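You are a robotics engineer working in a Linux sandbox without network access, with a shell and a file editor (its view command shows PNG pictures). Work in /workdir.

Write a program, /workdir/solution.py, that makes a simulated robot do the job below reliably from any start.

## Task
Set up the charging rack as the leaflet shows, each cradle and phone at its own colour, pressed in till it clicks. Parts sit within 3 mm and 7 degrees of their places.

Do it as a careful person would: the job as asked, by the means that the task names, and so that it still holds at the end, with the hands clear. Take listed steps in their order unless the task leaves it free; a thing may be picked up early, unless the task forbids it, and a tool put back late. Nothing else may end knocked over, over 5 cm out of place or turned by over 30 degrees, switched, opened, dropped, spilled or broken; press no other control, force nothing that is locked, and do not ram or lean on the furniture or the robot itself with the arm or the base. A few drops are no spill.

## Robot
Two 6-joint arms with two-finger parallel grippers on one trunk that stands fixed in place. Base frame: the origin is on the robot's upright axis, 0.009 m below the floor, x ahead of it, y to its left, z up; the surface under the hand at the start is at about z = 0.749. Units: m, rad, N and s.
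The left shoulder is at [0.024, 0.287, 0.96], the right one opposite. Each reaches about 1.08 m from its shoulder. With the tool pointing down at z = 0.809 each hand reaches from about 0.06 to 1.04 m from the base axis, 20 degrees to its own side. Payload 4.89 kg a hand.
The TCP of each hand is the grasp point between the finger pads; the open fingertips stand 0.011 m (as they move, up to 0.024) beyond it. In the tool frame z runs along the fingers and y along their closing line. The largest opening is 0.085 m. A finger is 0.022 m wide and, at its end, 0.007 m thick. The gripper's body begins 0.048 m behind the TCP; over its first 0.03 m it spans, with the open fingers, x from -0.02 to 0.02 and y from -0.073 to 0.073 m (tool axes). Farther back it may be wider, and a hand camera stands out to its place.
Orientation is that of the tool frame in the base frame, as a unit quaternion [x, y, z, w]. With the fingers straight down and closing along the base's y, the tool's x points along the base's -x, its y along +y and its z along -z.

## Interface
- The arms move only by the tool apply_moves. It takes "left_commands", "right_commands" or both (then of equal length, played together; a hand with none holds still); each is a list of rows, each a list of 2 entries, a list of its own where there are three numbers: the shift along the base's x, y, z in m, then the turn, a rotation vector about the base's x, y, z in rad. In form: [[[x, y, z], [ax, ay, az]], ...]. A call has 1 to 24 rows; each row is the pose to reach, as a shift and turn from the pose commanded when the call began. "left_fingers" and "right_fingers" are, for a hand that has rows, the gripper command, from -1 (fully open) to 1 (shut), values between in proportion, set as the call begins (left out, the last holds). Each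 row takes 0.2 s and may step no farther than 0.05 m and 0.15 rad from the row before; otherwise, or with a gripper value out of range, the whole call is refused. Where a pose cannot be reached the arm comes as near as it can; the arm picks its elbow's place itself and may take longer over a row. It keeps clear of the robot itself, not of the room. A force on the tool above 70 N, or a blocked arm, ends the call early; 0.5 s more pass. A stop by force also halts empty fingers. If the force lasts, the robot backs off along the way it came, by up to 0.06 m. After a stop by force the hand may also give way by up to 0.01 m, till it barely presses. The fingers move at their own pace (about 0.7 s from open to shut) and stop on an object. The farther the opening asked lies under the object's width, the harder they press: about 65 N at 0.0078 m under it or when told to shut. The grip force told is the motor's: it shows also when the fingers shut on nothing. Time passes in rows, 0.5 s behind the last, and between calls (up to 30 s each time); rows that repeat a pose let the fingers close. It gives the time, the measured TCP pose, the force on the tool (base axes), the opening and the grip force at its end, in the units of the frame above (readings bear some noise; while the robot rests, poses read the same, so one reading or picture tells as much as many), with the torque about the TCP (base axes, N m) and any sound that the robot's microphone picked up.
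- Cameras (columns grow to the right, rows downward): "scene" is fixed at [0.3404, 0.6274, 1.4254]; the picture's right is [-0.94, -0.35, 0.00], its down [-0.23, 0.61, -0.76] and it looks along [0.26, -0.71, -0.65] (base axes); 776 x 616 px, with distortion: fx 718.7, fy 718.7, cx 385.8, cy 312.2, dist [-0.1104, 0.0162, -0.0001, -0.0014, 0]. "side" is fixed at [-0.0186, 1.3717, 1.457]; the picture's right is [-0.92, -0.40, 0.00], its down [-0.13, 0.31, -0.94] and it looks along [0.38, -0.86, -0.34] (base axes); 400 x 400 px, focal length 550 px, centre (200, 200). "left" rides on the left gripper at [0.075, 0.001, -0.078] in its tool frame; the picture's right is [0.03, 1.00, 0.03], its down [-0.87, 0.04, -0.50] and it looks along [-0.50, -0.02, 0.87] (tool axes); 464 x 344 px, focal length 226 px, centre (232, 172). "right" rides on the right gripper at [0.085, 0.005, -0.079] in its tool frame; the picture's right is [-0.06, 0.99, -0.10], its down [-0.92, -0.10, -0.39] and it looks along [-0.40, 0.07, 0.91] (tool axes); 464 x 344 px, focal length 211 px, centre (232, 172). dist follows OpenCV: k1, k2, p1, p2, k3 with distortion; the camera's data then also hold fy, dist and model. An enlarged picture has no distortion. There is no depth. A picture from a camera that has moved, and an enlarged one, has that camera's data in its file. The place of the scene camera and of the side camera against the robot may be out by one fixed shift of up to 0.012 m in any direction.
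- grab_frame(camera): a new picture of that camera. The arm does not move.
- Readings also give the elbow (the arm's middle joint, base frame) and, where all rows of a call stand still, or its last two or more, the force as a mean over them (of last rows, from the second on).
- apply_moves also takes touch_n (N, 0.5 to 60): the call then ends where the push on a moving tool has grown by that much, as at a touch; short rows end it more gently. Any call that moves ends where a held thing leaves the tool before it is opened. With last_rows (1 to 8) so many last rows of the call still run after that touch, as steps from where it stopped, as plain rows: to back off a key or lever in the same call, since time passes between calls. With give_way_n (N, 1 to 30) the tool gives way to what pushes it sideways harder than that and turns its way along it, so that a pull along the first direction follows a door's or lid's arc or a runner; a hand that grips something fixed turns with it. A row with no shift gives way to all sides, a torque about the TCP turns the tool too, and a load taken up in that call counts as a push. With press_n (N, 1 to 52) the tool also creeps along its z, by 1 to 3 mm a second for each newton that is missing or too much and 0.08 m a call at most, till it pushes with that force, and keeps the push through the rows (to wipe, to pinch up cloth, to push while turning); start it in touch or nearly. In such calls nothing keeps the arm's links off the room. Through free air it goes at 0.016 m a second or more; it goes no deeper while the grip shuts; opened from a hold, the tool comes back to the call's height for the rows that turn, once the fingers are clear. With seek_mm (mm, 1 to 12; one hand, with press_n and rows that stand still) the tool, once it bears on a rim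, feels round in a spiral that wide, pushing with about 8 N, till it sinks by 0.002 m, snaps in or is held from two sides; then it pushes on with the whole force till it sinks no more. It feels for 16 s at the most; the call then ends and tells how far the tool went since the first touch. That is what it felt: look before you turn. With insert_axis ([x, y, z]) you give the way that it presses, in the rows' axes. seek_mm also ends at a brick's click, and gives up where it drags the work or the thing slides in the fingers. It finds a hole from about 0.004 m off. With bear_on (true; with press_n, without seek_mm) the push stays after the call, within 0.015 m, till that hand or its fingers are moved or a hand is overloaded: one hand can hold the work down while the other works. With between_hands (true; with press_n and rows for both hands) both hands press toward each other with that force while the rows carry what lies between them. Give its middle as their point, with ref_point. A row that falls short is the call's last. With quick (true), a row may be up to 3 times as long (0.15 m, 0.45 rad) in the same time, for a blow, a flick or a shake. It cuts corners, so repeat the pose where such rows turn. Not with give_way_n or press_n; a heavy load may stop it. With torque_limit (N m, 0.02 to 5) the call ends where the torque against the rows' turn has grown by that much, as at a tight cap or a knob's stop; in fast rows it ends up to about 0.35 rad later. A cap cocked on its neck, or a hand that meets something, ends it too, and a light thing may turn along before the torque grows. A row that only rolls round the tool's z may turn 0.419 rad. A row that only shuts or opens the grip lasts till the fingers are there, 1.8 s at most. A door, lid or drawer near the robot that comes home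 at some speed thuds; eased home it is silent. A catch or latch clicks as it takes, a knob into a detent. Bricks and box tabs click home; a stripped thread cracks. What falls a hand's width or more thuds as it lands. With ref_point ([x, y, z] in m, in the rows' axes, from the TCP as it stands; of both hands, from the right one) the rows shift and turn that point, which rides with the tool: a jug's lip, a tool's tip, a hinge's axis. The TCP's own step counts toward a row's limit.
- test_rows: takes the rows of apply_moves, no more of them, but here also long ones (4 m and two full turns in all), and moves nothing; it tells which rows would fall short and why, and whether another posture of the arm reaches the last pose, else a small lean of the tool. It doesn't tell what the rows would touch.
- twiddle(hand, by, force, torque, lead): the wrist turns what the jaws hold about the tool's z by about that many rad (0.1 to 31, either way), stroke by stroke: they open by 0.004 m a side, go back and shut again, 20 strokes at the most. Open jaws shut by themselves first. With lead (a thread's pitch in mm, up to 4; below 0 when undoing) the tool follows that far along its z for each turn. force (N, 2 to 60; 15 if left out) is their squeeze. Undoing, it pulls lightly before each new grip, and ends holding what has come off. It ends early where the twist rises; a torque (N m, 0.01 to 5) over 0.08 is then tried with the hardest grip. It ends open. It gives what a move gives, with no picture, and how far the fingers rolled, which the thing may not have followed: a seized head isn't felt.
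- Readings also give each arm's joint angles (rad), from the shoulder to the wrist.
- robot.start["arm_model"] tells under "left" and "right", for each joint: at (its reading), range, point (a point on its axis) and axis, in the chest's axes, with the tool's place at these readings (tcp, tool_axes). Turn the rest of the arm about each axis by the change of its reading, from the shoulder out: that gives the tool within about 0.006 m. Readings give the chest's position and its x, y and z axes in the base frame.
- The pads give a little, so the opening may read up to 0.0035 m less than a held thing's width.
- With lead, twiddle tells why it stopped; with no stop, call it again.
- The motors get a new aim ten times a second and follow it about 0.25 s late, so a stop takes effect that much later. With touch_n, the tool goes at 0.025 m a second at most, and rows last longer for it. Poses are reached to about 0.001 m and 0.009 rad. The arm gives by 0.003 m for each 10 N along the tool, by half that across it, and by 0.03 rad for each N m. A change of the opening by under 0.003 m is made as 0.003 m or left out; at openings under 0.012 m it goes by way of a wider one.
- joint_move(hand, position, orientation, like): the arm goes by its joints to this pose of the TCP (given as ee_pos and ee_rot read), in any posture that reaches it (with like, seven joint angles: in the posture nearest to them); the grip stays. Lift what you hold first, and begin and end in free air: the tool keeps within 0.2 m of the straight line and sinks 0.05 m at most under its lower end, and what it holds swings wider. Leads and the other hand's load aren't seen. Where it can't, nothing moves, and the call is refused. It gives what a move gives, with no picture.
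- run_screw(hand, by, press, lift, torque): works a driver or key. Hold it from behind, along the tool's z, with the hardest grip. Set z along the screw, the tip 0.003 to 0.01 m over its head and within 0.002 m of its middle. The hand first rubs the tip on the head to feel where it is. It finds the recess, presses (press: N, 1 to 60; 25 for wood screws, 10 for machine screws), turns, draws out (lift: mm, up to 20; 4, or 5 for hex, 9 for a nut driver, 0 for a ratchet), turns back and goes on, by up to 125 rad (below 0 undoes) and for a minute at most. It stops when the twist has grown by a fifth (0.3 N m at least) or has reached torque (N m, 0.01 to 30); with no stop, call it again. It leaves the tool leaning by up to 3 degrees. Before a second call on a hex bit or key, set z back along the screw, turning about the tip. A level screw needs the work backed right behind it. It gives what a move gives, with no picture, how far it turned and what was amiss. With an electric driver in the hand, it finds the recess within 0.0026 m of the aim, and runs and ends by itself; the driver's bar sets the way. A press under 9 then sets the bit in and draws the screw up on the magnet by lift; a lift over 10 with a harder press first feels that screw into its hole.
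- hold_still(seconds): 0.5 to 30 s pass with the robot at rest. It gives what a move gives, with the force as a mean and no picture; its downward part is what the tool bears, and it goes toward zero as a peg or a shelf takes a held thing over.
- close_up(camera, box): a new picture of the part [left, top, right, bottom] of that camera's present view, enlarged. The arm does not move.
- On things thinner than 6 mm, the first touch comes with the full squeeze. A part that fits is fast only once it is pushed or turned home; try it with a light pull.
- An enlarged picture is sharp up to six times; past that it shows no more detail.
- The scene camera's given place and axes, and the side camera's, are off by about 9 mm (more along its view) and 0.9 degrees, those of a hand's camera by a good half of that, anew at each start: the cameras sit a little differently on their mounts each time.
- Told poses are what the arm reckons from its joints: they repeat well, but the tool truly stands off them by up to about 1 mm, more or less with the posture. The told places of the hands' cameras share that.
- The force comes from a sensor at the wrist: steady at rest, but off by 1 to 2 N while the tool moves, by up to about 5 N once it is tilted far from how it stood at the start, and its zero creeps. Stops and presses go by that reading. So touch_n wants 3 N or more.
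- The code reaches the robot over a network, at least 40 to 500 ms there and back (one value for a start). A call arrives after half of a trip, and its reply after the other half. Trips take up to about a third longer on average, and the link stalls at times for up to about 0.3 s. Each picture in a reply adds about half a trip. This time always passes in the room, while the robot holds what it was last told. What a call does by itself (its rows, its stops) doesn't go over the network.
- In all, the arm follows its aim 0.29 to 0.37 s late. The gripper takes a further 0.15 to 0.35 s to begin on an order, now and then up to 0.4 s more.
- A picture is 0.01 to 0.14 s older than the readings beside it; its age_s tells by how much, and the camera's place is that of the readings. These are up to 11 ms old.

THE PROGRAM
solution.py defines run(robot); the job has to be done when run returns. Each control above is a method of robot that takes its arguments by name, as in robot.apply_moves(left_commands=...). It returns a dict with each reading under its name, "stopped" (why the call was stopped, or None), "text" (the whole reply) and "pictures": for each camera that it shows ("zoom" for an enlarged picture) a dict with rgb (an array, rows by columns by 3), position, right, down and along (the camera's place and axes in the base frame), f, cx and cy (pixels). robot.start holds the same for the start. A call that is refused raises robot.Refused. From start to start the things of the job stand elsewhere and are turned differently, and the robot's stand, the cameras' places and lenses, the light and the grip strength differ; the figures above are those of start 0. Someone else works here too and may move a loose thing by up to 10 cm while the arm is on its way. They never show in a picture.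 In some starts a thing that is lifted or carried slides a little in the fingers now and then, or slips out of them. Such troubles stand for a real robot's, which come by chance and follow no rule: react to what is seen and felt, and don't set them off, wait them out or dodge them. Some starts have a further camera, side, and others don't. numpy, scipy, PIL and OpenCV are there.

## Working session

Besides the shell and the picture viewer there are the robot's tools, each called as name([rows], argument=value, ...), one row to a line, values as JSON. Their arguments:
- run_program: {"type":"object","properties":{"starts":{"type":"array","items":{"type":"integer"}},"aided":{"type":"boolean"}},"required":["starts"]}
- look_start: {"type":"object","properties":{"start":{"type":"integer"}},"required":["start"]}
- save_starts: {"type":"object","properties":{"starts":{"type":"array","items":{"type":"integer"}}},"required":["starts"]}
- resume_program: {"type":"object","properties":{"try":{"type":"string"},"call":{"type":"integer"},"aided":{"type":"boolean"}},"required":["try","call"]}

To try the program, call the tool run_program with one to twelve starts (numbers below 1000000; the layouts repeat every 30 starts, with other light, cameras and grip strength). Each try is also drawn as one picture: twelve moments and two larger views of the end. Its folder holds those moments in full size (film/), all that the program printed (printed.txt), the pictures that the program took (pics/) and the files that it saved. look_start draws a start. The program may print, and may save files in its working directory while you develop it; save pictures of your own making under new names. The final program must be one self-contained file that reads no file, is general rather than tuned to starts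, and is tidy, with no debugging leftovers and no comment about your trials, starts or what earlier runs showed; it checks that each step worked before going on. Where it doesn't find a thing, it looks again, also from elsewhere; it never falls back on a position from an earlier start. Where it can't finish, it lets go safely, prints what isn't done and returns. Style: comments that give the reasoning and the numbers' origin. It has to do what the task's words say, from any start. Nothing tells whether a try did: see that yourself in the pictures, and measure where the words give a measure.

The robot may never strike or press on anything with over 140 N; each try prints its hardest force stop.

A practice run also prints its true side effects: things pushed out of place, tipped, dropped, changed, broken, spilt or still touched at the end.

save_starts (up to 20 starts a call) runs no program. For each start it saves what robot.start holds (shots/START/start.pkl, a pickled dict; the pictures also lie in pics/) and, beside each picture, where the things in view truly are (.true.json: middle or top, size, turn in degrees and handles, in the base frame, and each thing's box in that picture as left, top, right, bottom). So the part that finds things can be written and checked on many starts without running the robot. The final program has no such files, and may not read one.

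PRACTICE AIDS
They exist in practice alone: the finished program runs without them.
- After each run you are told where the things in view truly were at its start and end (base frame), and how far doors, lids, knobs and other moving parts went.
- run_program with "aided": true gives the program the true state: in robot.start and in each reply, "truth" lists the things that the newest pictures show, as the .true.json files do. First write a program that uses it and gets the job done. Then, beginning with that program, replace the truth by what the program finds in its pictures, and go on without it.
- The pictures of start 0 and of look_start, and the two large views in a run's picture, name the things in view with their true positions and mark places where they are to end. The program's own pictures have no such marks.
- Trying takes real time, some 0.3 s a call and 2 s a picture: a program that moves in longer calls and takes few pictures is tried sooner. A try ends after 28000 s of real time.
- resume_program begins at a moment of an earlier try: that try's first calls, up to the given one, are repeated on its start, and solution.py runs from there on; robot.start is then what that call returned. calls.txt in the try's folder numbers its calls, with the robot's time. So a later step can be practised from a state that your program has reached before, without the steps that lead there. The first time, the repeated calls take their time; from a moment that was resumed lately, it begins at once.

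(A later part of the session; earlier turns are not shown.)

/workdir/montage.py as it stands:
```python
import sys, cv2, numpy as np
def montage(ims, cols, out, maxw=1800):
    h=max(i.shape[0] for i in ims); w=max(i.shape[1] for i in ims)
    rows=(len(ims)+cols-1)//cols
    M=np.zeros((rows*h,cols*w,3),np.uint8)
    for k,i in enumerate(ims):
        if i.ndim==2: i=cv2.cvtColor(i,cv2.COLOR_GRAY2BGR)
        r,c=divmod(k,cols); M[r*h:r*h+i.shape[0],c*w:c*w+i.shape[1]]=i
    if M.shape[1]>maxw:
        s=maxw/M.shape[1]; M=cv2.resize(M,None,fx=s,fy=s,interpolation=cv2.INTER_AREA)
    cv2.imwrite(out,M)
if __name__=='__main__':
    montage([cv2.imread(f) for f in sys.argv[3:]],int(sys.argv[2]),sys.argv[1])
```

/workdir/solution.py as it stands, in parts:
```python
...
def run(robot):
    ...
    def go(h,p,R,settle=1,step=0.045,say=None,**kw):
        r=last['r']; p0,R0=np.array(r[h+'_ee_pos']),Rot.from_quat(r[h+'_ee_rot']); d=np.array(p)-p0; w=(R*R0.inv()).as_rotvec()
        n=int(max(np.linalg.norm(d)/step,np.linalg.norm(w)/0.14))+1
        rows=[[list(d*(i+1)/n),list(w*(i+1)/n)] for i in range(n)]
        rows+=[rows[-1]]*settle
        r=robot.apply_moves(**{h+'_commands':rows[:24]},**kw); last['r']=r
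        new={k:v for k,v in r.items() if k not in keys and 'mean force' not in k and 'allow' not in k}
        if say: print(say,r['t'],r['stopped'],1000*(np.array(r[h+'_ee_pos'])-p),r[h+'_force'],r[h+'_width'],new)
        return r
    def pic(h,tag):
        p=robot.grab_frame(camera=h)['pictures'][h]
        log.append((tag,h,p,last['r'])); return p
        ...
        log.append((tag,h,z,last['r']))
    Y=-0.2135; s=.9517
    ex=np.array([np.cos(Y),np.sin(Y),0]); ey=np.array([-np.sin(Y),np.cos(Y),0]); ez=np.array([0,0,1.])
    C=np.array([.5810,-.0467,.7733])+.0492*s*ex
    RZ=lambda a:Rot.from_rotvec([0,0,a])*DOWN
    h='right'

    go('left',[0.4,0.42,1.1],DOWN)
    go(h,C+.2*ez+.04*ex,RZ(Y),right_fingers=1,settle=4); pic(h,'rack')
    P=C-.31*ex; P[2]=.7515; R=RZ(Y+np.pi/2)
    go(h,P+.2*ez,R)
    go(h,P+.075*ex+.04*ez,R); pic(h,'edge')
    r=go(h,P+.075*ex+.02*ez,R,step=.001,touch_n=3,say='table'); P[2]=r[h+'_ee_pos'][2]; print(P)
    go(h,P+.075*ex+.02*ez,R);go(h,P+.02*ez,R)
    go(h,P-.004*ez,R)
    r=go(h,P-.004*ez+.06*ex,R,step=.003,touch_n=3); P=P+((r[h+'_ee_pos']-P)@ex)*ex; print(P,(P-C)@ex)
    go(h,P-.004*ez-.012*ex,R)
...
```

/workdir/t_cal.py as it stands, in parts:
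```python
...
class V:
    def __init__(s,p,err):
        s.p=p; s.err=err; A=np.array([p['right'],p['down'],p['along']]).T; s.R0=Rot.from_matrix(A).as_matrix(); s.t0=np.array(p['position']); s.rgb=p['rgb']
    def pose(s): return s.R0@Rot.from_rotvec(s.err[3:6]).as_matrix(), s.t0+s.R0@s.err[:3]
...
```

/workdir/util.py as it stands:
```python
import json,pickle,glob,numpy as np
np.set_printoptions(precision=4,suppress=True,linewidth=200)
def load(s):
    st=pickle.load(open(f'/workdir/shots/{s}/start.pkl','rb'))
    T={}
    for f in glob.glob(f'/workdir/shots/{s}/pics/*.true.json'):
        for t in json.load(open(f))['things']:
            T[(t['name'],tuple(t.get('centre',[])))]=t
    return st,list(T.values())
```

View /workdir/tmp/a.png

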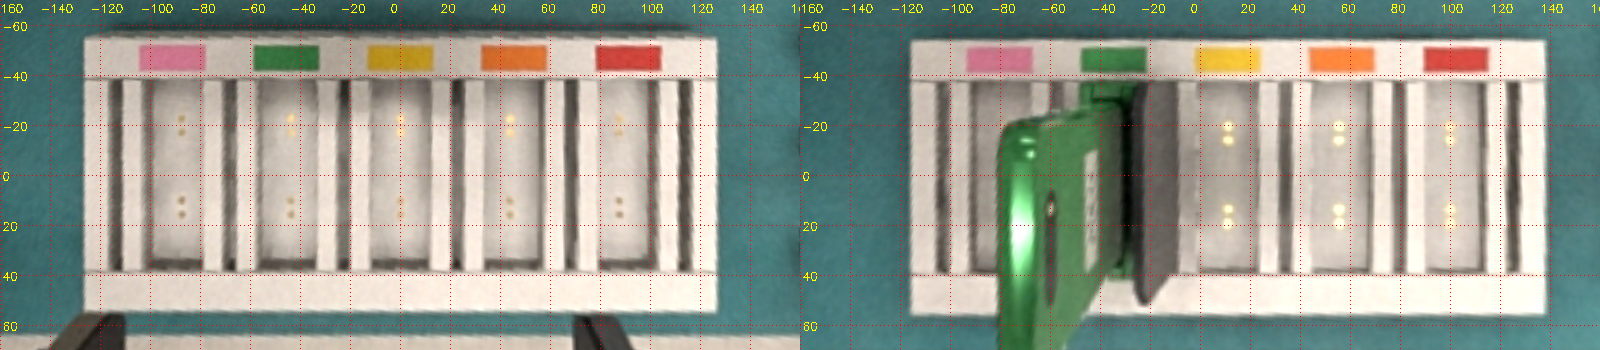

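```bash
mkdir -p /workdir/src; cd /workdir/src; cat > a_head.py <<'EOF'
"""Set up the charging rack: cradles, then dividers, then phones, in the leaflet's order.

The seats catch a part from only about 1 mm off, while the cameras' told places are out by
5 to 12 mm. So each hand's camera is first calibrated on the rack's five colour labels. The
parts are then found by their outlines in many views. Each is looked at again just before it
is taken, and is measured in the fingers, against the rack, just before it goes in: the rack
stands loose, and parts may be moved, slide or fall.

Poses are 4 x 4 matrices in the base frame; units are m, rad and N.
"""
import itertools

import cv2
import numpy as np
from numpy.linalg import inv, norm
from scipy import ndimage
from scipy.optimize import least_squares
from scipy.spatial.transform import Rotation

UP = np.array([0.0, 0.0, 1.0])
TOOL_DOWN = np.diag([-1.0, 1.0, -1.0])
TABLE_GUESS = 0.749  # from the task's text, good to about 0.012; only the first look uses it

# The kit, as measured in rectified close-ups. All of it shares one scale factor, which differs
# by some percent from kit to kit and is read off the labels' spacing. The rack's frame has its
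# origin on the mat under the rack's middle, x away from the labels and y to the left.
PITCH = 0.048
RACK_SIZE = np.array([0.116, 0.267, 0.020])
LABEL_SIZE = np.array([0.011, 0.028])
LABEL_X = -0.0492
BAY_DEPTH = 0.008     # the bays and the dividers' slots alike
POCKET_DEPTH = 0.012  # a cradle's pocket
# A part's frame has x across its thickness (out of a phone's screen), y along it and z up.
PART_SIZE = {'cradle': (0.024, 0.080, 0.024), 'divider': (0.004, 0.080, 0.060),
             'phone': (0.009, 0.064, 0.132)}
DIVIDER_CUT = 0.008   # a divider's two upper corners are cut off
PHONE_CORNER = 0.009

FULL_OPENING = 0.085


class Trouble(Exception):
    """A step did not work out."""


# ---------------------------------------------------------------------------------- geometry

def unit(vector):
    return vector / norm(vector, axis=-1, keepdims=True)


def turn(rotation_vector):
    return Rotation.from_rotvec(rotation_vector).as_matrix()


def turn_between(start, end):
    """The rotation vector, in base axes, that takes one pose's axes to another's."""
    return Rotation.from_matrix(end[..., :3, :3] @ start[:3, :3].T).as_rotvec()


def make_pose(position, axes=np.eye(3)):
    pose = np.eye(4)
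    pose[:3, :3], pose[:3, 3] = axes, position
    return pose


def shifted(pose, shift):
    pose = pose.copy()
    pose[..., :3, 3] += shift
    return pose


def transform(pose, points):
    return np.asarray(points) @ pose[:3, :3].T + pose[:3, 3]


def wrap(angle):
    return (angle + np.pi) % (2 * np.pi) - np.pi


def level_grid(pose, half_x, half_y, step):
    """Points that cover a rectangle in a pose's x-y plane, rows along x and columns along y."""
    rows, columns = (np.arange(-round(half / step), round(half / step) + 1) * step
                     for half in (half_x, half_y))
    return pose[:3, 3] + rows[:, None, None] * pose[:3, 0] + columns[:, None] * pose[:3, 1]


def box_corners(pose, half):
    return transform(pose, np.array(list(itertools.product((-1, 1), repeat=3))) * half)


def box_gap(poses, half, other_pose, other_half):
    """How far a box, at each of many poses, at least stays from another; below 0 they overlap.

    By the separating axis theorem: the widest gap along the boxes' axes and their cross products.
    """
    local = inv(other_pose) @ poses
    own = local[:, :3, :3].swapaxes(1, 2)
    crossed = np.cross(own[:, :, None], np.eye(3)).reshape(-1, 9, 3)
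    axes = unit(np.concatenate([own, np.broadcast_to(np.eye(3), own.shape), crossed + 1e-9], 1))
    apart = np.abs(axes @ local[:, :3, 3:])[..., 0]
    return (apart - np.abs(axes) @ other_half - np.abs(axes @ local[:, :3, :3]) @ half).max(1)


def clearance(tools, carried, obstacles):
    """For each tool pose, the least gap between boxes that ride on the tool and standing ones."""
    least = np.full(len(tools), 0.05)
    for pose, half in carried:
        poses = tools @ pose
        for other_pose, other_half in obstacles:
            beyond = np.abs(transform(inv(other_pose), poses[:, :3, 3])) - other_half
            near = norm(np.maximum(beyond, 0), axis=1) - norm(half) < least
            if near.any():
                gap = box_gap(poses[near], half, other_pose, other_half)
                least[near] = np.minimum(least[near], gap)
    return least


EOF
cat > b_arm.py <<'EOF'
# ------------------------------------------------------------------------------------- robot

def tip_reach(opening):
    """How far the fingertips stand beyond the TCP. They swing on links of 0.057 m, which gives
    the task's figures: 0.011 m open and 0.024 m shut."""
    return np.sqrt(0.057 ** 2 - (opening / 2 - 0.005) ** 2) - 0.0323


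def told_pose(picture):
    axes = np.column_stack([picture['right'], picture['down'], picture['along']])
    return make_pose(picture['position'], Rotation.from_matrix(axes).as_matrix())


class Arm:
    """One arm with its gripper and camera."""

    def __init__(self, robot, name):
        self.robot, self.name = robot, name
        self.side = 1 if name == 'left' else -1
        self.reading = robot.start
        self.sounds = []
        self.lens = robot.start['pictures'][name]
        self.mount = inv(self.tool) @ told_pose(self.lens)
        self.mount_error = np.eye(4)
        self.palette = None

        model = robot.start['arm_model'][name]
        points, elbow_axis = np.array(model['point']), np.array(model['axis'][3])
        self.shoulder = points[0] + robot.start['chest position']
        self.length = sum(norm(np.cross(points[b] - points[a], elbow_axis))
                          for a, b in ((1, 3), (3, 4)))
        self.wrist_aside = abs((points[6] - points[0]) @ elbow_axis)
        self.wrist_ahead = norm(points[6] - points[5])
        self.hand_length = norm(model['tcp'] - points[6])
        self.roll_limit = model['range'][6][1]

    @property
    def tool(self):
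        return make_pose(self.reading[self.name + '_ee_pos'],
                         Rotation.from_quat(self.reading[self.name + '_ee_rot']).as_matrix())

    @property
    def opening(self):
        return self.reading[self.name + '_width']

    @property
    def upward_force(self):
        return self.reading[self.name + '_force'][2]

    def boxes(self, opening, held=None):
        """The hand's shape in the tool frame, from pictures of it and from touching an edge with
        it. With a held width, the fingers' boxes take in their way there."""
        outer = opening / 2
        inner = outer if held is None else held / 2
        tip, root, widest = tip_reach(2 * inner), tip_reach(opening) - 0.038, 0.063 + 0.3 * outer
        finger = [(0.011, outer + 0.0075, root, tip),                     # pad
                  (0.0075, outer + 0.0142, root, tip - 0.006),            # its backing
                  (0.015, outer + 0.034, -0.048, tip - 0.038),            # knuckle
                  (0.015, (outer + 0.034 + widest) / 2, -0.06, tip - 0.05)]  # outer link
        spans = [((-x, side * inner, back), (x, side * y, front))
                 for x, y, back, front in finger for side in (-1, 1)]
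        lens = self.mount[:3, 3]
        spans += [((-0.02, -widest, -0.1), (0.02, widest, -0.048)),       # palm and drive links
                  ((-0.055, -0.04, -0.3), (0.04, 0.04, -0.082)),          # body and wrist
                  (lens - (0.045, 0.018, 0.04), lens + (0.015, 0.018, 0.0))]  # camera
        return [(make_pose(np.add(a, b) / 2), np.abs(np.subtract(b, a)) / 2) for a, b in spans]

    def posture(self, tool):
        """Closed-form inverse kinematics, as far as needed: the heading of the arm's plane, the
        length that upper arm and forearm have to spare, and the last joint's roll."""
        fingers = tool[..., :3, 2]
        wrist = tool[..., :3, 3] - self.hand_length * fingers - self.shoulder
        heading = (np.arctan2(wrist[..., 1], wrist[..., 0]) + self.side * np.arcsin(
            np.minimum(self.wrist_aside / norm(wrist[..., :2], axis=-1), 1)))
        normal = np.stack([-np.sin(heading), np.cos(heading), 0 * heading], -1)
        ahead = unit(np.cross(fingers, normal))
        span = wrist - self.wrist_ahead * ahead + self.side * self.wrist_aside * normal
        roll = np.arctan2(-(ahead * tool[..., :3, 1]).sum(-1), -(ahead * tool[..., :3, 0]).sum(-1))
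        return heading, self.length - norm(span, axis=-1), roll

    def reaches(self, tool, spare=0.006):
        """With 0.006 m to spare the elbow is still bent by 0.24 rad and follows well."""
        _, slack, roll = self.posture(tool)
        return (slack > spare) & (slack < 0.6) & (np.abs(roll) < self.roll_limit - 0.1)

    def lean_and_yaw(self, tool):
        """A pose's turn as a lean from the vertical and a yaw, the yaw counted so that going
        from one to another never passes the wrist's stop."""
        axis = np.cross(-UP, tool[:3, 2])
        lean = axis * np.arctan2(norm(axis), -tool[2, 2]) / max(norm(axis), 1e-9)
        level = turn(-lean) @ tool[:3, :3]
        heading, _, roll = self.posture(tool)
        yaw = np.arctan2(-level[1, 0], -level[0, 0])
        return np.append(lean, heading + roll + wrap(yaw - heading - roll))

    def between(self, start, end, shares):
        """Poses at these shares of the way from one pose to another."""
        first, last = (np.append(p[:3, 3], self.lean_and_yaw(p)) for p in (start, end))
        steps = first + np.outer(shares, last - first)
        return np.array([make_pose(s[:3], turn(s[3:6]) @ turn(s[6] * UP) @ TOOL_DOWN) for s in steps])

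    def send(self, rows, **options):
        self.reading = self.robot.apply_moves(**{self.name + '_commands': rows}, **options)
        if 'heard' in self.reading:
            self.sounds += str(self.reading['heard']).replace(',', ' ').split()
        return self.reading['stopped']

    def follow(self, poses, **options):
        """Play poses as rows; gives the reason of a stop, or None. Rows count from the measured
        pose, so that each move also takes out what the one before fell short by."""
        origin = self.tool
        for chunk in np.array_split(poses, -(-len(poses) // 24)):
            rows = [[(p[:3, 3] - origin[:3, 3]).tolist(), turn_between(origin, p).tolist()]
                    for p in chunk]
            stopped = self.send(rows, **options)
            if stopped:
                return stopped
            origin = chunk[-1]
        return None

    def move(self, *waypoints, pace=1.0, rest=0):
        """Go through free air, easing in and out at each waypoint. Easing makes the longest row
        1.5 times the mean, which at full pace stays under the limits of 0.05 m and 0.15 rad."""
        poses = [self.tool]
        for end in waypoints:
            change = self.lean_and_yaw(end) - self.lean_and_yaw(poses[-1])
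            rows = max(norm(end[:3, 3] - poses[-1][:3, 3]) / 0.032,
                       (norm(change[:3]) + abs(change[3])) / 0.095)
            shares = np.linspace(0, 1, int(rows / pace) + 2)[1:]
            poses.extend(self.between(poses[-1], end, shares ** 2 * (3 - 2 * shares)))
        stopped = self.follow(np.array(poses[1:] + poses[-1:] * rest))
        if stopped:
            raise Trouble(stopped)

    def feel(self, end, force, step=0.003):
        """Go slowly towards a pose; tells whether something ended the way early."""
        rows = max(norm(end[:3, 3] - self.tool[:3, 3]) / step, norm(turn_between(self.tool, end)) / 0.05)
        shares = np.linspace(0, 1, int(rows) + 2)[1:]
        return self.follow(self.between(self.tool, end, shares), touch_n=force) is not None

    def nudge(self, rise):
        """Raise or lower the commanded pose, which under load is not the measured one."""
        return self.send([[[0, 0, rise * share], [0, 0, 0]] for share in (0.5, 1)])

    def grip(self, opening):
        command = float(np.clip(1 - 2 * opening / FULL_OPENING, -1, 1))
        self.send([[[0, 0, 0], [0, 0, 0]]] * 3, **{self.name + '_fingers': command})

    def within_reach(self, tool):
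        """The pose, drawn towards the shoulder as far as it takes to reach it."""
        inward = unit((self.shoulder - tool[:3, 3]) * (1, 1, 0))
        for _ in range(60):
            if self.posture(tool)[1] > 0.004:
                break
            tool = shifted(tool, 0.005 * inward)
        return tool

    def travel(self, end, height, **options):
        """Go to a pose with the TCP no lower than a height on the level part of the way."""
        ends = [self.within_reach(shifted(p, (height - p[2, 3]) * UP))
                for p in (self.tool, end) if p[2, 3] < height - 0.002]
        self.move(*ends, end, **options)

    def viewing_pose(self, target, eye, yaw):
        """A tool pose that has the camera at or near an eye point, looking at a target.

        The part of the picture that the fingers leave free has its middle about 0.26 rad from the
        tool's z, so that ray is aimed. The roll about it is the reachable one nearest to the yaw.
        """
        rolls = np.linspace(-np.pi, np.pi, 72, endpoint=False)
        inward = unit((self.shoulder - eye) * (1, 1, 0))
        for retreat in np.arange(0, 0.5, 0.02):
            place = eye + retreat * inward
            ray = unit(target - place)
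            across = unit(np.cross(ray, -turn(yaw * UP)[:, 0]))
            axes = (turn(rolls[:, None] * ray) @ np.column_stack([np.cross(across, ray), across, ray])
                    @ turn([0, 0.26, 0]))
            tools = np.array([make_pose(place - a @ self.mount[:3, 3], a) for a in axes])
            cost = np.where(self.reaches(tools, 0.01), np.abs(rolls), np.inf)
            if cost.min() < 0.3 + 5 * retreat:
                return tools[cost.argmin()]
        raise Trouble('the %s camera cannot be brought to bear' % self.name)

    def picture(self, points=None):
        """A view from this hand's camera: the whole, or enlarged so that it just holds the points."""
        if points is not None:
            whole = View(self, self.lens, told=self.tool @ self.mount)
            pixels, size = whole.project(points), np.array(whole.rgb.shape[1::-1])
            share = max((np.ptp(pixels, axis=0) / size).max(), 1 / 4)
            if share < 0.9:
                corner = (pixels.min(0) + pixels.max(0) - share * size) / 2
                corner = np.clip(corner, 0, (1 - share) * size)
                box = [int(v) for v in (*corner, *(corner + share * size))]
                return View(self, self.robot.close_up(camera=self.name, box=box)['pictures']['zoom'])
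        return View(self, self.robot.grab_frame(camera=self.name)['pictures'][self.name])


EOF
cat > c_view.py <<'EOF'
# ---------------------------------------------------------------------------------- pictures

class View:
    """A picture from a hand's camera, with where it was taken from."""

    def __init__(self, arm, picture, told=None):
        self.arm, self.opening = arm, arm.opening
        self.rgb = picture['rgb'].astype(np.float32)
        self.focal = picture['f']
        self.centre = np.array([picture['cx'], picture['cy']]) - 0.5  # pixel centres at integers
        self.told = told_pose(picture) if told is None else told

    @property
    def pose(self):
        return self.told @ self.arm.mount_error

    def project(self, points):
        local = transform(inv(self.pose), points)
        return self.centre + self.focal * local[..., :2] / np.maximum(local[..., 2:], 0.005)

    def sample(self, image, points, outside=0.0):
        """An image of this view's size, read where a two-dimensional array of points appears."""
        return read_pixels(image, self.project(points), outside)


def read_pixels(image, pixels, outside=0.0):
    return cv2.remap(image, pixels.astype(np.float32), None, cv2.INTER_LINEAR,
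                     borderMode=cv2.BORDER_CONSTANT, borderValue=(outside,) * 4)


EOF
cat > d_rack.py <<'EOF'
# ---------------------------------------------------------------------------------- the rack

def find_label_row(view, height):
    """The pose of the labels' row and their pitch, or None: five tinted patches on white, of the
    labels' size and evenly spaced. Those in the leaflet's drawings are far smaller."""
    step = 0.001
    under = make_pose([*(view.pose[:2, 3] + 0.1 * view.pose[:2, 2]), height])
    grid = level_grid(under, 0.35, 0.35, step)
    plan = cv2.GaussianBlur(view.sample(view.rgb, grid), (0, 0), 1)
    # Closing over more than a label's width paints it over with the white beside it.
    white = cv2.morphologyEx(plan, cv2.MORPH_CLOSE, cv2.getStructuringElement(cv2.MORPH_ELLIPSE, (19, 19)))
    tint = np.ptp(plan / (white + 5), axis=2)
    for threshold in (0.2, 0.13, 0.28):  # pink, the palest label, has a tint of about 0.35
        tinted = cv2.morphologyEx(np.uint8(tint > threshold), cv2.MORPH_OPEN, np.ones((5, 5)))
        _, _, stats, centres = cv2.connectedComponentsWithStats(tinted)
        area = stats[:, cv2.CC_STAT_AREA] * step ** 2 / LABEL_SIZE.prod()
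        spots = grid[0, 0, :2] + step * centres[(area > 0.4) & (area < 1.7), ::-1]
        for first, last in itertools.combinations(spots, 2):
            pitch = norm(last - first) / 4
            if not 0.8 < pitch / PITCH < 1.15:
                continue
            if norm(np.linspace(first, last, 5)[:, None] - spots, axis=2).min(1).max() < 0.003:
                along = np.append(unit(last - first), 0)
                rows = [make_pose([*(first + last) / 2, height], np.column_stack([np.cross(y, UP), y, UP]))
                        for y in (along, -along)]
                # The rack's white body lies behind its labels, the dark mat in front of them.
                behind = [view.sample(view.rgb, level_grid(row @ make_pose([0.03, 0, 0]), 0.01, 0.1, 0.005))
                          for row in rows]
                return rows[np.argmax([b.mean() for b in behind])], pitch
    return None


def measure_label(view, pose, scale):
    """A label's middle, its colour and the white round it, from a guess within about 3 mm; None
    if it is not there whole. The middle is the centroid of its tint, which shadows hardly move."""
    size, step = LABEL_SIZE * scale, 0.00025
    patch = level_grid(np.eye(4), *(size / 2 + 0.002), step)  # the white rim is 0.0027 wide
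    beyond = (np.abs(patch[..., :2]) - size / 2).max(2)
    for _ in range(4):
        image = view.sample(view.rgb, transform(pose, patch))
        colour, white = np.median(image[beyond < -0.003], 0), np.median(image[beyond > 0.001], 0)
        tint = colour - white * (colour @ white) / (white @ white + 1)
        if norm(tint) < 0.08 * norm(colour) + 1:
            return None
        cover = np.clip(2 * (image @ tint) / (tint @ tint) - 0.5, 0, 1)
        if not cover.any():
            return None
        shift = (patch * cover[..., None]).sum((0, 1)) / cover.sum()
        pose = pose @ make_pose(shift)
    if norm(shift) > 0.0002 or cover[beyond < -0.001].mean() < 0.93 or cover[beyond > 0.001].mean() > 0.1:
        return None
    return pose[:3, 3], colour, white


class Rack:
    """The rack's pose and scale, and the seats in it."""

    def __init__(self, row, pitch):
        self.scale = pitch / PITCH
        self.pose = row @ make_pose(-self.scale * np.array([LABEL_X, 0, RACK_SIZE[2]]))

    @property
    def yaw(self):
        return np.arctan2(self.pose[1, 0], self.pose[0, 0])

    @property
    def box(self):
        half = self.scale * RACK_SIZE / 2
        return shifted(self.pose, half[2] * UP), half

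    @property
    def labels(self):
        """The labels' middles, from right to left."""
        return self.point([[LABEL_X, (bay - 2) * PITCH, RACK_SIZE[2]] for bay in range(5)])

    def point(self, unscaled):
        return transform(self.pose, self.scale * np.asarray(unscaled))

    def seat(self, kind, index):
        """A seated part's pose, counting from the right. The leaflet has all screens face right."""
        foot = RACK_SIZE[2] - BAY_DEPTH
        if kind == 'phone':
            foot += PART_SIZE['cradle'][2] - POCKET_DEPTH
        y = (index - (2.5 if kind == 'divider' else 2)) * PITCH
        return make_pose(self.point([0, y, foot + PART_SIZE[kind][2] / 2]),
                         turn((self.yaw - np.pi / 2) * UP))

    def measure(self, view):
        """What measure_label gives, by bay, for each label that a view shows whole."""
        found = {bay: measure_label(view, make_pose(middle, self.pose[:3, :3]), self.scale)
                 for bay, middle in enumerate(self.labels)}
        return {bay: label for bay, label in found.items() if label}

    def track(self, view):
        """Follow a small shift of the rack; tells whether enough labels were seen for that."""
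        found = self.measure(view)
        if len(found) < 2:
            return False
        seen, known = np.array([label[0] for label in found.values()]), self.labels[list(found)]
        arms = known - known.mean(0)
        # The added 0.001 m^2 keeps the old yaw in part where only neighbouring labels show.
        spin = turn(UP * np.cross(arms, seen - seen.mean(0))[:, 2].sum() / ((arms ** 2).sum() + 0.001))
        change = make_pose(seen.mean(0) - spin @ known.mean(0), spin)
        if norm(transform(change, known) - seen, axis=1).max() > 0.001:
            return False
        self.pose = change @ self.pose
        return True


def calibrate(arm, sightings):
    """Fit the camera's true seat on the hand, and the rack, to the labels' pixels in many views."""
    guess = sightings[0][1]
    pixels = [(view, list(found), view.project([label[0] for label in found.values()]))
              for view, _, found in sightings]

    def apply(values):
        arm.mount_error = make_pose(values[:3], turn(values[3:6]))
        return Rack(make_pose(values[6:9], turn(values[9] * UP)), values[10])

    def misses(values):
        labels = apply(values).labels
        # The task's text gives the mount's spread; a label's middle is good to about 0.15 px.
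        prior = 0.15 * values[:6] / np.repeat([0.006, 0.01], 3)
        return np.concatenate([(view.project(labels[bays]) - seen).ravel()
                               for view, bays, seen in pixels] + [prior])

    start = np.r_[np.zeros(6), guess.labels[2], guess.yaw, guess.scale * PITCH]
    fit = least_squares(misses, start, x_scale=0.001, loss='soft_l1', f_scale=0.3)
    if np.median(np.abs(fit.fun)) > 0.5:
        raise Trouble('the %s camera could not be calibrated' % arm.name)
    return apply(fit.x)


EOF
cd ..; cat > t_find.py <<'EOF'
from util import *
exec(''.join(open(f'src/{f}.py').read() for f in('a_head','b_arm','c_view','d_rack')))
class Rb: pass
for s in list(range(20))+[30,35,42,44,45,72,74]:
    st,T=load(s); rb=Rb(); rb.start=st; out=[]
    for h in('right','left'):
        a=Arm(rb,h); v=View(a,st['pictures'][h]); r=find_label_row(v,T[0]['foot_top_z'][0]+.019)
        if r:
            k=Rack(*r); out+=[h,k.pose[:2,3].round(3),round(np.degrees(k.yaw)),len(k.measure(v))]
            loc=[transform(inv(k.pose),np.mean([t['centre'] for t in T if n in t['name']],0))[:2].round(2) for n in('cradle','divider','phone')]
    print(s,*out,*(loc if out else []))
print(a.shoulder,a.length,a.wrist_aside,a.wrist_ahead,a.hand_length,a.posture(a.tool),st['left_joint angles'],tip_reach(0),tip_reach(.085))
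EOF
python3 t_find.py
```

```text
0 right [ 0.626 -0.056] -12 1 left [ 0.625 -0.052] -13 0 [-0.15 -0.  ] [-0.07  0.22] [-0.06 -0.22]
1
2 left [0.711 0.031] 12 5 [-0.16  0.  ] [-0.07  0.21] [-0.08 -0.22]
3 left [ 0.793 -0.242] -11 0 [-0.17  0.01] [-0.09  0.23] [-0.09 -0.22]
4 right [ 0.603 -0.019] 2 1 left [ 0.611 -0.009] 2 1 [-0.17  0.01] [-0.07  0.23] [-0.07 -0.21]
5 left [0.861 0.087] 4 0 [-0.15 -0.01] [-0.06  0.21] [-0.06 -0.22]
6 right [0.665 0.015] 9 1 [-0.15 -0.01] [-0.08  0.22] [-0.08 -0.22]
7
8
9 right [ 0.647 -0.058] -12 1 left [ 0.65  -0.064] -12 5 [-0.17 -0.  ] [-0.08  0.22] [-0.08 -0.21]
10 right [0.65  0.021] 15 0 [-0.17 -0.01] [-0.07  0.21] [-0.08 -0.23]
11 left [0.569 0.015] 10 5 [-0.16 -0.01] [-0.07  0.21] [-0.07 -0.22]
12
13 left [0.758 0.013] 13 4 [-0.17  0.01] [-0.08  0.23] [-0.08 -0.22]
14
15
16 right [ 0.619 -0.085] -14 0 [-0.14 -0.01] [-0.06  0.21] [-0.07 -0.22]
17
18 right [0.799 0.075] 10 0 [-0.15 -0.  ] [-0.07  0.2 ] [-0.07 -0.22]
19 right [0.561 0.014] 11 2 [-0.15  0.01] [-0.08  0.23] [-0.07 -0.23]
30 right [ 0.626 -0.056] -12 5 [-0.15  0.  ] [-0.07  0.22] [-0.07 -0.22]
35
42
44
45
72
74
[0.0599 0.42   0.9601] 0.8170195620446201 0.1339897 0.14136849012421404 0.1421 (np.float64(0.1564378642549554), np.float64(0.3460175840052055), np.float64(-0.1564378642549554)) [-0.157, 0.182, 0.0, 1.637, 1.819, 1.571, -0.155] 0.024480278266313563 0.010627264063762548
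```

```bash
cd /workdir/src; python3 - <<'EOF'
s=open('b_arm.py').read()
s=s.replace("""        points, elbow_axis = np.array(model['point']), np.array(model['axis'][3])
""","""        points, axes = np.array(model['point']), np.array(model['axis'])
""").replace("""norm(np.cross(points[b] - points[a], elbow_axis))
                          for a, b in ((1, 3), (3, 4)))""","norm(np.cross(points[b] - points[a], axes[3])) for a, b in ((1, 3), (3, 4)))").replace("@ elbow_axis)","@ axes[3])")
s=s.replace("norm(points[6] - points[5])","abs((points[6] - points[5]) @ axes[5])").replace("norm(model['tcp'] - points[6])","abs((model['tcp'] - points[5]) @ axes[6])")
open('b_arm.py','w').write(s)
EOF
cat > e_part.py <<'EOF'
# --------------------------------------------------------------------------------- the parts

class Part:
    """A cradle, divider or phone. Its colour is the index of the bay whose label it matches."""

    def __init__(self, kind, colour, scale, pose):
        self.kind, self.colour, self.scale, self.pose = kind, colour, scale, pose
        self.half = scale * np.array(PART_SIZE[kind]) / 2
        self.place = None  # its seat's index, once it sits there

    def __str__(self):
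        return self.kind if self.colour is None else '%s for bay %d from the right' % (self.kind, self.colour + 1)

    @property
    def box(self):
        return self.pose, self.half

    @property
    def top(self):
        return box_corners(*self.box)[:, 2].max()


EOF
cat > g_plan.py <<'EOF'
# ---------------------------------------------------------------------------------- planning

# How deep the fingers should go: as far as the pads (0.038 m long) and the filled rack allow.
GRIP_DEPTH = {'cradle': 0.012, 'divider': 0.026, 'phone': 0.030}
# Parts are placed to about 0.0007 m and the tool to 0.0005 m.
LEAST_GAP = 0.0015
RELEASE_PLAY = 0.004


class Plan:
    """How to take a part: the arm, the tool's pose in the part's frame, and where it is to go."""

    def __init__(self, cost, arm, hold, width, opening, goal):
        self.cost, self.arm, self.hold, self.goal = cost, arm, hold, goal
        self.width, self.opening = width, opening


def holds_across(part, axis):
    """Tool poses in the part's frame that close along one of its axes, each with a cost that
    grows as it leaves the best hold: upright, in the middle and at full depth."""
    closing = np.eye(3)[axis]
    down = unit(-part.pose[2, :3] * (1 - closing))
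    along = np.cross(closing, down)
    height, length = np.abs(down) @ part.half, np.abs(along) @ part.half
    full_depth = min(GRIP_DEPTH[part.kind], 2 * height - 0.0008)
    holds, costs = [], []
    for flip, tilt, offset, share in itertools.product(
            (1, -1), np.radians([0, 15, -15, 30, -30, 45, -45]), (0, 0.2, -0.2, 0.4, -0.4, 0.6, -0.6),
            (1, 0.7, 0.45)):
        fingers = np.cos(tilt) * down + np.sin(tilt) * along
        depth = share * full_depth - 0.011 * abs(np.sin(tilt))  # a tilted pad's corner goes deeper
        tips = (depth - height) * down + (offset * length + depth / 2 * np.tan(tilt)) * along
        axes = np.column_stack([np.cross(flip * closing, fingers), flip * closing, fingers])
        holds.append(make_pose(tips - tip_reach(2 * part.half[axis]) * fingers, axes))
        costs.append(4 * tilt ** 2 + 2.5 * abs(offset) + 3 * (1 - share))
    return np.array(holds), np.array(costs)


def shortfall(value, enough):
    return np.clip(1 - value / enough, 0, None)


def best_plan(part, goals, arms, obstacles):
    """The cheapest hold that is clear and within reach both where the part is and at one of the
    goals, or None. The first of the arms is preferred."""
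    plans = []
    for axis in range(3):
        width = 2 * part.half[axis]
        if width > FULL_OPENING - 0.004 or abs(part.pose[2, axis]) > 0.72:
            continue
        all_holds, hold_costs = holds_across(part, axis)
        for rank, arm in enumerate(arms):
            def strain(tools):
                """Infinite unless the arm reaches these poses and 0.04 m above them."""
                raised = shifted(tools, 0.04 * UP)
                _, slack, roll = arm.posture(raised)
                return np.where(arm.reaches(tools) & arm.reaches(raised, 0.003) & (tools[:, 2, 2] < -0.6),
                                1.5 * shortfall(slack, 0.04) + 0.1 * np.abs(roll), np.inf)

            release = arm.boxes(min(width + 2 * RELEASE_PLAY, FULL_OPENING), width)
            goal_costs = np.array([strain(goal @ all_holds) for goal in goals]) + strain(part.pose @ all_holds)
            for goal, cost in zip(goals, goal_costs):
                tools = goal @ all_holds[np.isfinite(cost)]
                # From the robot's side the hand's camera sees the labels best.
                cost[np.isfinite(cost)] += np.where(clearance(tools, release, obstacles) > LEAST_GAP,
                                                    0.5 * tools[:, 0, 0], np.inf)
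            usable = np.isfinite(goal_costs.min(0))
            if not usable.any():
                continue
            holds, goal_costs = all_holds[usable], goal_costs[:, usable]
            # Wide faces square a part up between the pads; edges and ends do that less well.
            base = goal_costs.min(0) + hold_costs[usable] + rank + 1.5 * (axis == 1)
            for play in (0.005, 0.003):
                opening = min(width + 2 * play, FULL_OPENING)
                gap = clearance(part.pose @ holds, arm.boxes(opening, width), obstacles)
                cost = np.where(gap > LEAST_GAP, base + 3 * shortfall(gap, 0.006) + 2 * shortfall(play, 0.005), np.inf)
                best = cost.argmin()
                if np.isfinite(cost[best]):
                    plans.append(Plan(cost[best], arm, holds[best], width, opening,
                                      goals[goal_costs[:, best].argmin()]))
    return min(plans, key=lambda plan: plan.cost, default=None)


def carry_route(arm, start, end, carried, obstacles):
    """Waypoints that lift a part and bring it to a pose, as low as leaves it 0.02 m of room (it
    may slide down in the fingers). Where the arm is too short to go over things, the part leaves
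    its row, or enters the rack, sideways. Failing all, the route with the most room."""
    sideways = [0.08 * turn(angle * UP)[:, 0] for angle in np.arange(8) * np.pi / 4]
    lifted = shifted(start, 0.035 * UP)
    from_front = -0.09 * np.sign(end[0, 0]) * unit(end[:3, 0] * (1, 1, 0))
    best_room, best_route = -np.inf, None
    for way_out, way_in in itertools.product([None] + sideways, (None, from_front)):
        leave = [] if way_out is None else [lifted, shifted(lifted, way_out)]
        enter = [end] if way_in is None else [shifted(end, way_in), end]
        for height in max(lifted[2, 3], end[2, 3]) + np.arange(0, 0.2, 0.015):
            level = [shifted(p, (height - p[2, 3]) * UP) for p in (([start] + leave)[-1], enter[0])]
            route = leave + level + enter
            route = [p for p, before in zip(route, [start] + route) if norm(p - before) > 1e-6]
            if not arm.reaches(np.array(route), 0.003).all():
                break
            legs = [arm.between(a, b, np.linspace(0, 1, 30)) for a, b in (leave or level, level, (enter * 2)[:2])]
            out_room, room, in_room = (clearance(leg, carried, obstacles).min() for leg in legs)
            # A straight slide past neighbours needs only a quarter of the room.
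            room = min(room, 4 * out_room, 4 * in_room)
            if room > 0.02:
                return route
            if room > best_room:
                best_room, best_route = room, route
    if best_room < 0.006:
        raise Trouble('there is no clear way for it')
    return best_route


EOF
cat > h_job.py <<'EOF'
# ----------------------------------------------------------------------------------- the job

class Job:
    def __init__(self, robot):
        self.left, self.right = Arm(robot, 'left'), Arm(robot, 'right')
        self.rack = None
        self.mat = None  # the rack's pose at the start, which tells where the rest of the kit lies
        self.parts = []

    def other(self, arm):
        return self.left if arm is self.right else self.right

    @property
    def safe_height(self):
        """For the TCP: the fingertips then pass 0.04 m over a seated phone."""
        return (TABLE_GUESS if self.mat is None else self.mat[2, 3]) + 0.22

    def obstacles(self, without=None):
        table = shifted(self.mat, -0.104 * UP), np.array([1, 1, 0.1])
        return [table, self.rack.box] + [part.box for part in self.parts if part is not without]

    def park(self, arm):
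        """Out of the other arm's way: in front of its own shoulder, well above the table."""
        rest = make_pose([0.42, 0.42 * arm.side, TABLE_GUESS + 0.3], TOOL_DOWN)
        if norm(arm.tool[:3, 3] - rest[:3, 3]) > 0.01:
            arm.travel(rest, self.safe_height)

    def aim(self, arm, target, eye, yaw):
        # Three rows of rest let the arm settle; a picture is up to 0.14 s older than its pose.
        end = arm.viewing_pose(target, eye, yaw)
        arm.travel(end, min(self.safe_height, end[2, 3]), rest=3)

    def spot_rack(self):
        """A first, rough place of the rack. Each view from 0.4 m up takes in most of the table."""
        for arm in (self.right, self.left):
            self.park(self.other(arm))
            for x, y in ((0.66, 0), (0.8, -0.15), (0.8, 0.15), (0.5, 0.15), (0.5, -0.15), (0.66, 0.3 * arm.side)):
                target = np.array([x, y, TABLE_GUESS + RACK_SIZE[2]])
                self.aim(arm, target, target + (-0.12, 0, 0.4), 0)
                row = find_label_row(arm.picture(), target[2])
                if row:
                    return Rack(*row)
        raise Trouble('the rack is nowhere to be seen')

    def calibrate_camera(self, arm, rough):
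        """Rolling the hand shows the camera's offset across the tool, leaning it the offset along
        the tool, and shifting it along the rack the camera's own turn."""
        self.park(self.other(arm))
        sightings = []
        for eye, aside, yaw in (((-0.08, 0, 0.32), 0, 0), ((0, 0.06, 0.28), 0, -1.3), ((-0.06, 0.14, 0.27), 0, 0),
                                ((-0.06, 0.07, 0.28), 0.07, 0), ((-0.17, 0, 0.22), 0, 0), ((-0.02, 0, 0.22), 0, 0),
                                ((-0.06, -0.07, 0.28), -0.07, 0), ((-0.06, -0.14, 0.27), 0, 0), ((0, -0.06, 0.28), 0, 1.3)):
            middle, axes = rough.labels[2], rough.pose[:3, :3]
            self.aim(arm, middle + aside * axes[:, 1], middle + axes @ eye, rough.yaw + yaw)
            view = arm.picture(box_corners(make_pose(middle, axes), (0.05, 0.14, 0)))
            row = find_label_row(view, middle[2])
            found = Rack(*row).measure(view) if row else {}
            if len(found) >= 3:
                sightings.append((view, Rack(*row), found))
        if len(sightings) < 6:
            raise Trouble('the %s camera does not see the labels well' % arm.name)
        return calibrate(arm, sightings)

    def look_round(self, centre):
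        """Seven views of a spot on the mat from a ring above it, by the arm on that side."""
        side = transform(inv(self.mat), centre)[1]
        arm = self.left if (side if abs(side) > 0.12 else centre[1]) > 0 else self.right
        self.park(self.other(arm))
        arm.grip(FULL_OPENING)
        # The picture's long side goes along the rows, which run fore and aft at the mat's ends.
        yaw = np.arctan2(self.mat[1, 0], self.mat[0, 0]) + (arm.side * np.pi / 2 if abs(side) > 0.12 else 0)
        views = []
        for angle in np.arange(7) * 2 * np.pi / 7:
            ring = turn(yaw * UP) @ (0.09 * np.cos(angle), 0.13 * np.sin(angle), 0)
            eye = centre + ring + turn(yaw * UP) @ (-0.04, 0, 0.32)
            self.aim(arm, centre + 0.25 * ring + 0.03 * UP, eye, yaw)
            views.append(arm.picture(box_corners(make_pose(centre + 0.03 * UP, turn(yaw * UP)), (0.09, 0.17, 0.03))))
        return views

    def prepare(self):
        rough = self.spot_rack()
        self.rack = self.calibrate_camera(self.right, rough)
        self.mat = self.rack.pose.copy()
        self.calibrate_camera(self.left, self.rack)

    def pick(self, part, plan):
        arm = plan.arm
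        self.park(self.other(arm))
        arm.grip(plan.opening)
        tool = part.pose @ plan.hold
        tips = transform(tool, (0, 0, tip_reach(plan.opening)))
        rise = (part.top + 0.015 - tips[2]) * UP
        arm.travel(shifted(tool, rise), self.safe_height, rest=2)
        self.look_again(arm, part)
        arm.move(shifted(part.pose @ plan.hold, rise - 0.005 * UP))
        if arm.feel(part.pose @ plan.hold, 5, step=0.005):
            raise Trouble('the fingers met something on the way down')
        arm.grip(0)
        if abs(arm.opening - plan.width) > 0.0025:
            raise Trouble('the fingers did not close on it')

    def check_held(self, plan):
        if plan.arm.opening < plan.width - 0.0025:
            raise Trouble('it slipped out of the fingers')

    def insert(self, part, plan, index):
        arm = plan.arm
        depth = part.scale * (POCKET_DEPTH if part.kind == 'phone' else BAY_DEPTH)
        way_round = inv(self.rack.seat(part.kind, index)) @ plan.goal
        carried = arm.boxes(plan.width) + [(inv(plan.hold), part.half)]
        hover = shifted(plan.goal @ plan.hold, (depth + 0.022) * UP)
        arm.move(*carry_route(arm, arm.tool, hover, carried, self.obstacles(part)), pace=0.8)
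        for _ in range(4):
            self.check_held(plan)
            self.measure_held(part, plan)
            seated = self.rack.seat(part.kind, index) @ way_round @ plan.hold
            arm.sounds.clear()
            arm.move(shifted(seated, (depth + 0.008) * UP))
            arm.move(shifted(seated, (depth + 0.003) * UP))
            arm.feel(shifted(seated, -0.003 * UP), 7, step=0.002)
            proud = arm.tool[2, 3] - seated[2, 3]
            print('  proud %.1f' % (proud * 1000), arm.sounds)
            if proud < depth - 0.003:
                break
            arm.move(shifted(arm.tool, 0.02 * UP))
        else:
            raise Trouble('it does not go into its seat')
        self.press(arm, 12 if part.kind == 'divider' else 55)
        print('  pressed %.1f' % ((arm.tool[2, 3] - seated[2, 3]) * 1000), arm.sounds)
        arm.grip(plan.width + 2 * RELEASE_PLAY)
        part.pose, part.place = self.rack.seat(part.kind, index), index
        arm.move(shifted(arm.tool, 0.04 * UP))

    def press(self, arm, most):
        """Push down in steps of about 8 N till a click or the most force, then ease off."""
        start = arm.tool[2, 3]
        for _ in range(14):
            missing = most - arm.upward_force
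            if arm.sounds[-1:] == ['snap'] or missing < 2 or start - arm.tool[2, 3] > 0.004:
                break
            if arm.nudge(-np.clip(0.0003 * missing, 0.0015, 0.0035)):
                break
        print('  force', arm.upward_force)
        for _ in range(6):
            if arm.upward_force < 4:
                break
            arm.nudge(max(0.0003 * arm.upward_force, 0.0015))


EOF
cd ..; cat > dev_common.py <<'EOF'

# ---- development harness
import pickle, time, traceback
np.set_printoptions(precision=1, suppress=True, linewidth=200)
class Spy:
    def __init__(self, robot):
        self.r = robot; self.start = robot.start; self.Refused = robot.Refused; self.log = []; self.tag = ''; self.last = robot.start
        self.truth = robot.start.get('truth'); self.extra=None
    def __getattr__(self, name):
        def call(**kw):
            r = getattr(self.r, name)(**kw)
            if 't' in r: self.last = r
            if r.get('stopped') and 'as much as was asked' not in r['stopped']: print('   STOP', r.get('t'), r['stopped'])
            if r.get('heard') and r['heard'] != 'snap': print('   HEARD', r.get('t'), r['heard'])
            for k, p in r['pictures'].items():
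                self.truth = r.get('truth')
                self.log.append(dict(tag=self.tag, cam=kw['camera'], pic=p, truth=r.get('truth'), extra=self.extra, reading={k: v for k, v in self.last.items() if k not in ('pictures', 'truth', 'text')}))
            return r
        return call
    def save(self, **more):
        pickle.dump(dict(start=self.start, log=self.log, **more), open('log.pkl', 'wb'))
NAMES = ['pink', 'green', 'yellow', 'orange', 'red']
def true_pose(t):
    return make_pose(t['centre'], turn(np.radians(t['yaw']) * UP))
def true_parts(truth, scale):
    return [Part(t['name'].split()[1], NAMES.index(t['name'].split()[0]) if 'grey' not in t['name'] else None, scale, true_pose(t)) for t in truth]
EOF
cat > dev_collect.py <<'EOF'
def run(robot):
    spy = Spy(robot); job = Job(spy); t0=time.time()
    try:
        spy.tag = 'cal'; job.prepare()
        print(job.rack.pose[:3, 3] * 1000, job.rack.scale, job.right.mount_error[:3, 3] * 1000, job.left.mount_error[:3, 3] * 1000)
        for tag, c in (('divider', (-0.07, 0.22, 0)), ('phone', (-0.07, -0.22, 0)), ('cradle', (-0.15, 0, 0))):
            spy.tag = tag; job.look_round(transform(job.mat, c))
    except Exception:
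        traceback.print_exc(file=__import__('sys').stdout)
    print('real', time.time()-t0)
    spy.save(err={a.name: a.mount_error for a in (job.left, job.right)}, rack=job.rack and (job.rack.pose, job.rack.scale))
EOF
cat > mk.sh <<'EOF'
#!/bin/sh
# usage: mk.sh [dev file]  -> solution.py
cd /workdir
if [ -n "$1" ]; then cat src/*.py dev_common.py "$1" > solution.py; else cat src/*.py > solution.py; fi
python3 -c "import ast;ast.parse(open('solution.py').read())"
EOF
chmod +x mk.sh; ./mk.sh dev_collect.py; df -h /workdir | tail -1
```

```text
/dev/vda        252G  1.6G   80G   2% /
```

run_program(starts=[12,3], aided=true)

```text
start 12: the program ran to its end; ended at 50 s after 26 calls; force stops 0; side effects: none; picture: runs/009_start12/film.png
truly, at the start (base frame, m): grey divider middle [0.728, 0.267, 0.781], turned 29.0 degrees; grey divider middle [0.786, 0.239, 0.781], turned 179.0 degrees; grey divider middle [0.814, 0.251, 0.781], turned 16.0 degrees; grey divider middle [0.85, 0.271, 0.781], turned 33.0 degrees; grey divider middle [0.899, 0.248, 0.781], turned 178.0 degrees; grey divider middle [0.951, 0.221, 0.781], turned -175.0 degrees; red cradle middle [0.76, 0.03, 0.764], turned 102.0 degrees; red phone middle [0.698, -0.168, 0.815], turned 62.0 degrees; orange cradle middle [0.718, -0.082, 0.764], turned -73.0 degrees; orange phone middle [0.912, -0.19, 0.815], turned 131.0 degrees; yellow cradle middle [0.751, -0.03, 0.764], turned 82.0 degrees; yellow phone middle [0.746, -0.163, 0.815], turned 172.0 degrees; green cradle middle [0.728, 0.136, 0.764], turned 81.0 degrees; green phone middle [0.869, -0.18, 0.815], turned 178.0 degrees; pink cradle middle [0.748, 0.069, 0.764], turned 96.0 degrees; pink phone middle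 [0.818, -0.178, 0.815], turned 125.0 degrees
truly, at the end (base frame, m): grey divider middle [0.728, 0.267, 0.781], turned 29.0 degrees; grey divider middle [0.786, 0.239, 0.781], turned 179.0 degrees; grey divider middle [0.814, 0.251, 0.781], turned 16.0 degrees; grey divider middle [0.85, 0.271, 0.781], turned 33.0 degrees; grey divider middle [0.899, 0.248, 0.781], turned 178.0 degrees; grey divider middle [0.951, 0.221, 0.781], turned -175.0 degrees; red cradle middle [0.76, 0.03, 0.764], turned 102.0 degrees; red phone middle [0.698, -0.168, 0.815], turned 62.0 degrees; orange cradle middle [0.718, -0.082, 0.764], turned -73.0 degrees; orange phone middle [0.912, -0.19, 0.815], turned 131.0 degrees; yellow cradle middle [0.751, -0.03, 0.764], turned 82.0 degrees; yellow phone middle [0.746, -0.163, 0.815], turned 172.0 degrees; green cradle middle [0.728, 0.136, 0.764], turned 81.0 degrees; green phone middle [0.869, -0.18, 0.815], turned 178.0 degrees; pink cradle middle [0.748, 0.069, 0.764], turned 96.0 degrees; pink phone middle [0.818, -0.178, 0.815], turned 125.0 degrees
Traceback (most recent call last):
  File "solution.py", line 791, in run
    spy.tag = 'cal'; job.prepare()
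                     ~~~~~~~~~~~^^
  File "solution.py", line 693, in prepare
    rough = self.spot_rack()
  File "solution.py", line 655, in spot_rack
    raise Trouble('the rack is nowhere to be seen')
<run_path>.Trouble: the rack is nowhere to be seen
real 29.7657732963562

start 3: the program ran to its end; ended at 153 s after 91 calls; force stops 0; side effects: none; picture: runs/009_start3/film.png
truly, at the start (base frame, m): grey divider middle [0.631, 0.015, 0.784], turned 120.0 degrees; grey divider middle [0.693, 0.017, 0.784], turned 134.0 degrees; grey divider middle [0.722, -0.01, 0.784], turned 155.0 degrees; grey divider middle [0.776, -0.009, 0.784], turned -51.0 degrees; grey divider middle [0.824, -0.007, 0.784], turned -50.0 degrees; grey divider middle [0.863, -0.027, 0.784], turned 168.0 degrees; red cradle middle [0.616, -0.259, 0.767], turned -126.0 degrees; red phone middle [0.714, -0.45, 0.819], turned 83.0 degrees; orange cradle middle [0.605, -0.314, 0.767], turned 36.0 degrees; orange phone middle [0.766, -0.461, 0.819], turned 167.0 degrees; yellow cradle middle [0.644, -0.068, 0.767], turned -65.0 degrees; yellow phone middle [0.61, -0.428, 0.819], turned 129.0 degrees; green cradle middle [0.674, -0.205, 0.767], turned 107.0 degrees; green phone middle [0.662, -0.439, 0.819], turned -12.0 degrees; pink cradle middle [0.622, -0.145, 0.767], turned 66.0 degrees; pink phone middle [0.538, -0.411, 0.819], turned 161.0 degrees
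truly, at the end (base frame, m): grey divider middle [0.631, 0.015, 0.784], turned 120.0 degrees; grey divider middle [0.693, 0.017, 0.784], turned 134.0 degrees; grey divider middle [0.722, -0.01, 0.784], turned 155.0 degrees; grey divider middle [0.776, -0.009, 0.784], turned -51.0 degrees; grey divider middle [0.824, -0.007, 0.784], turned -50.0 degrees; grey divider middle [0.863, -0.027, 0.784], turned 168.0 degrees; red cradle middle [0.616, -0.259, 0.767], turned -126.0 degrees; red phone middle [0.714, -0.45, 0.819], turned 83.0 degrees; orange cradle middle [0.605, -0.314, 0.767], turned 36.0 degrees; orange phone middle [0.766, -0.461, 0.819], turned 167.0 degrees; yellow cradle middle [0.644, -0.068, 0.767], turned -65.0 degrees; yellow phone middle [0.61, -0.428, 0.819], turned 129.0 degrees; green cradle middle [0.674, -0.205, 0.767], turned 107.0 degrees; green phone middle [0.662, -0.439, 0.819], turned -12.0 degrees; pink cradle middle [0.622, -0.145, 0.767], turned 66.0 degrees; pink phone middle [0.538, -0.411, 0.819], turned 161.0 degrees
[ 778.6 -237.6  755.6] 0.9664145430952005 [-3.3  8.5 -4.8] [-3.1 -3.2 -0.3]
real 90.11355996131897
```

```bash
cd /workdir; ls src runs; python3 - <<'EOF'
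import pickle,cv2
from montage import montage
L=pickle.load(open('runs/009_start12/log.pkl','rb'))['log']
M=pickle.load(open('runs/009_start3/log.pkl','rb'))['log']
print([(l['tag'],round(l['pic']['f'])) for l in M])
montage([l['pic']['rgb'][:,:,::-1] for l in [L[0],L[1],L[2],L[8]]+[m for m in M if m['tag']=='divider'][::2]+[m for m in M if m['tag']=='phone'][::2]],4,'tmp/a.png',1600)
EOF
```

```text
runs:
002_start0
004_start0
005_start0
006_start0
007_start0
008_start0
009_start12
009_start3

src:
a_head.py
b_arm.py
c_view.py
d_rack.py
e_part.py
g_plan.py
h_job.py
[('cal', 226), ('cal', 488), ('cal', 305), ('cal', 493), ('cal', 435), ('cal', 384), ('cal', 327), ('cal', 416), ('cal', 502), ('cal', 305), ('cal', 514), ('cal', 318), ('cal', 504), ('cal', 440), ('cal', 388), ('cal', 340), ('cal', 437), ('cal', 475), ('cal', 324), ('divider', 332), ('divider', 359), ('divider', 372), ('divider', 338), ('divider', 332), ('divider', 336), ('divider', 353), ('phone', 329), ('phone', 351), ('phone', 367), ('phone', 336), ('phone', 337), ('phone', 370), ('phone', 355), ('cradle', 328), ('cradle', 352), ('cradle', 367), ('cradle', 338), ('cradle', 334), ('cradle', 369), ('cradle', 357)]
```

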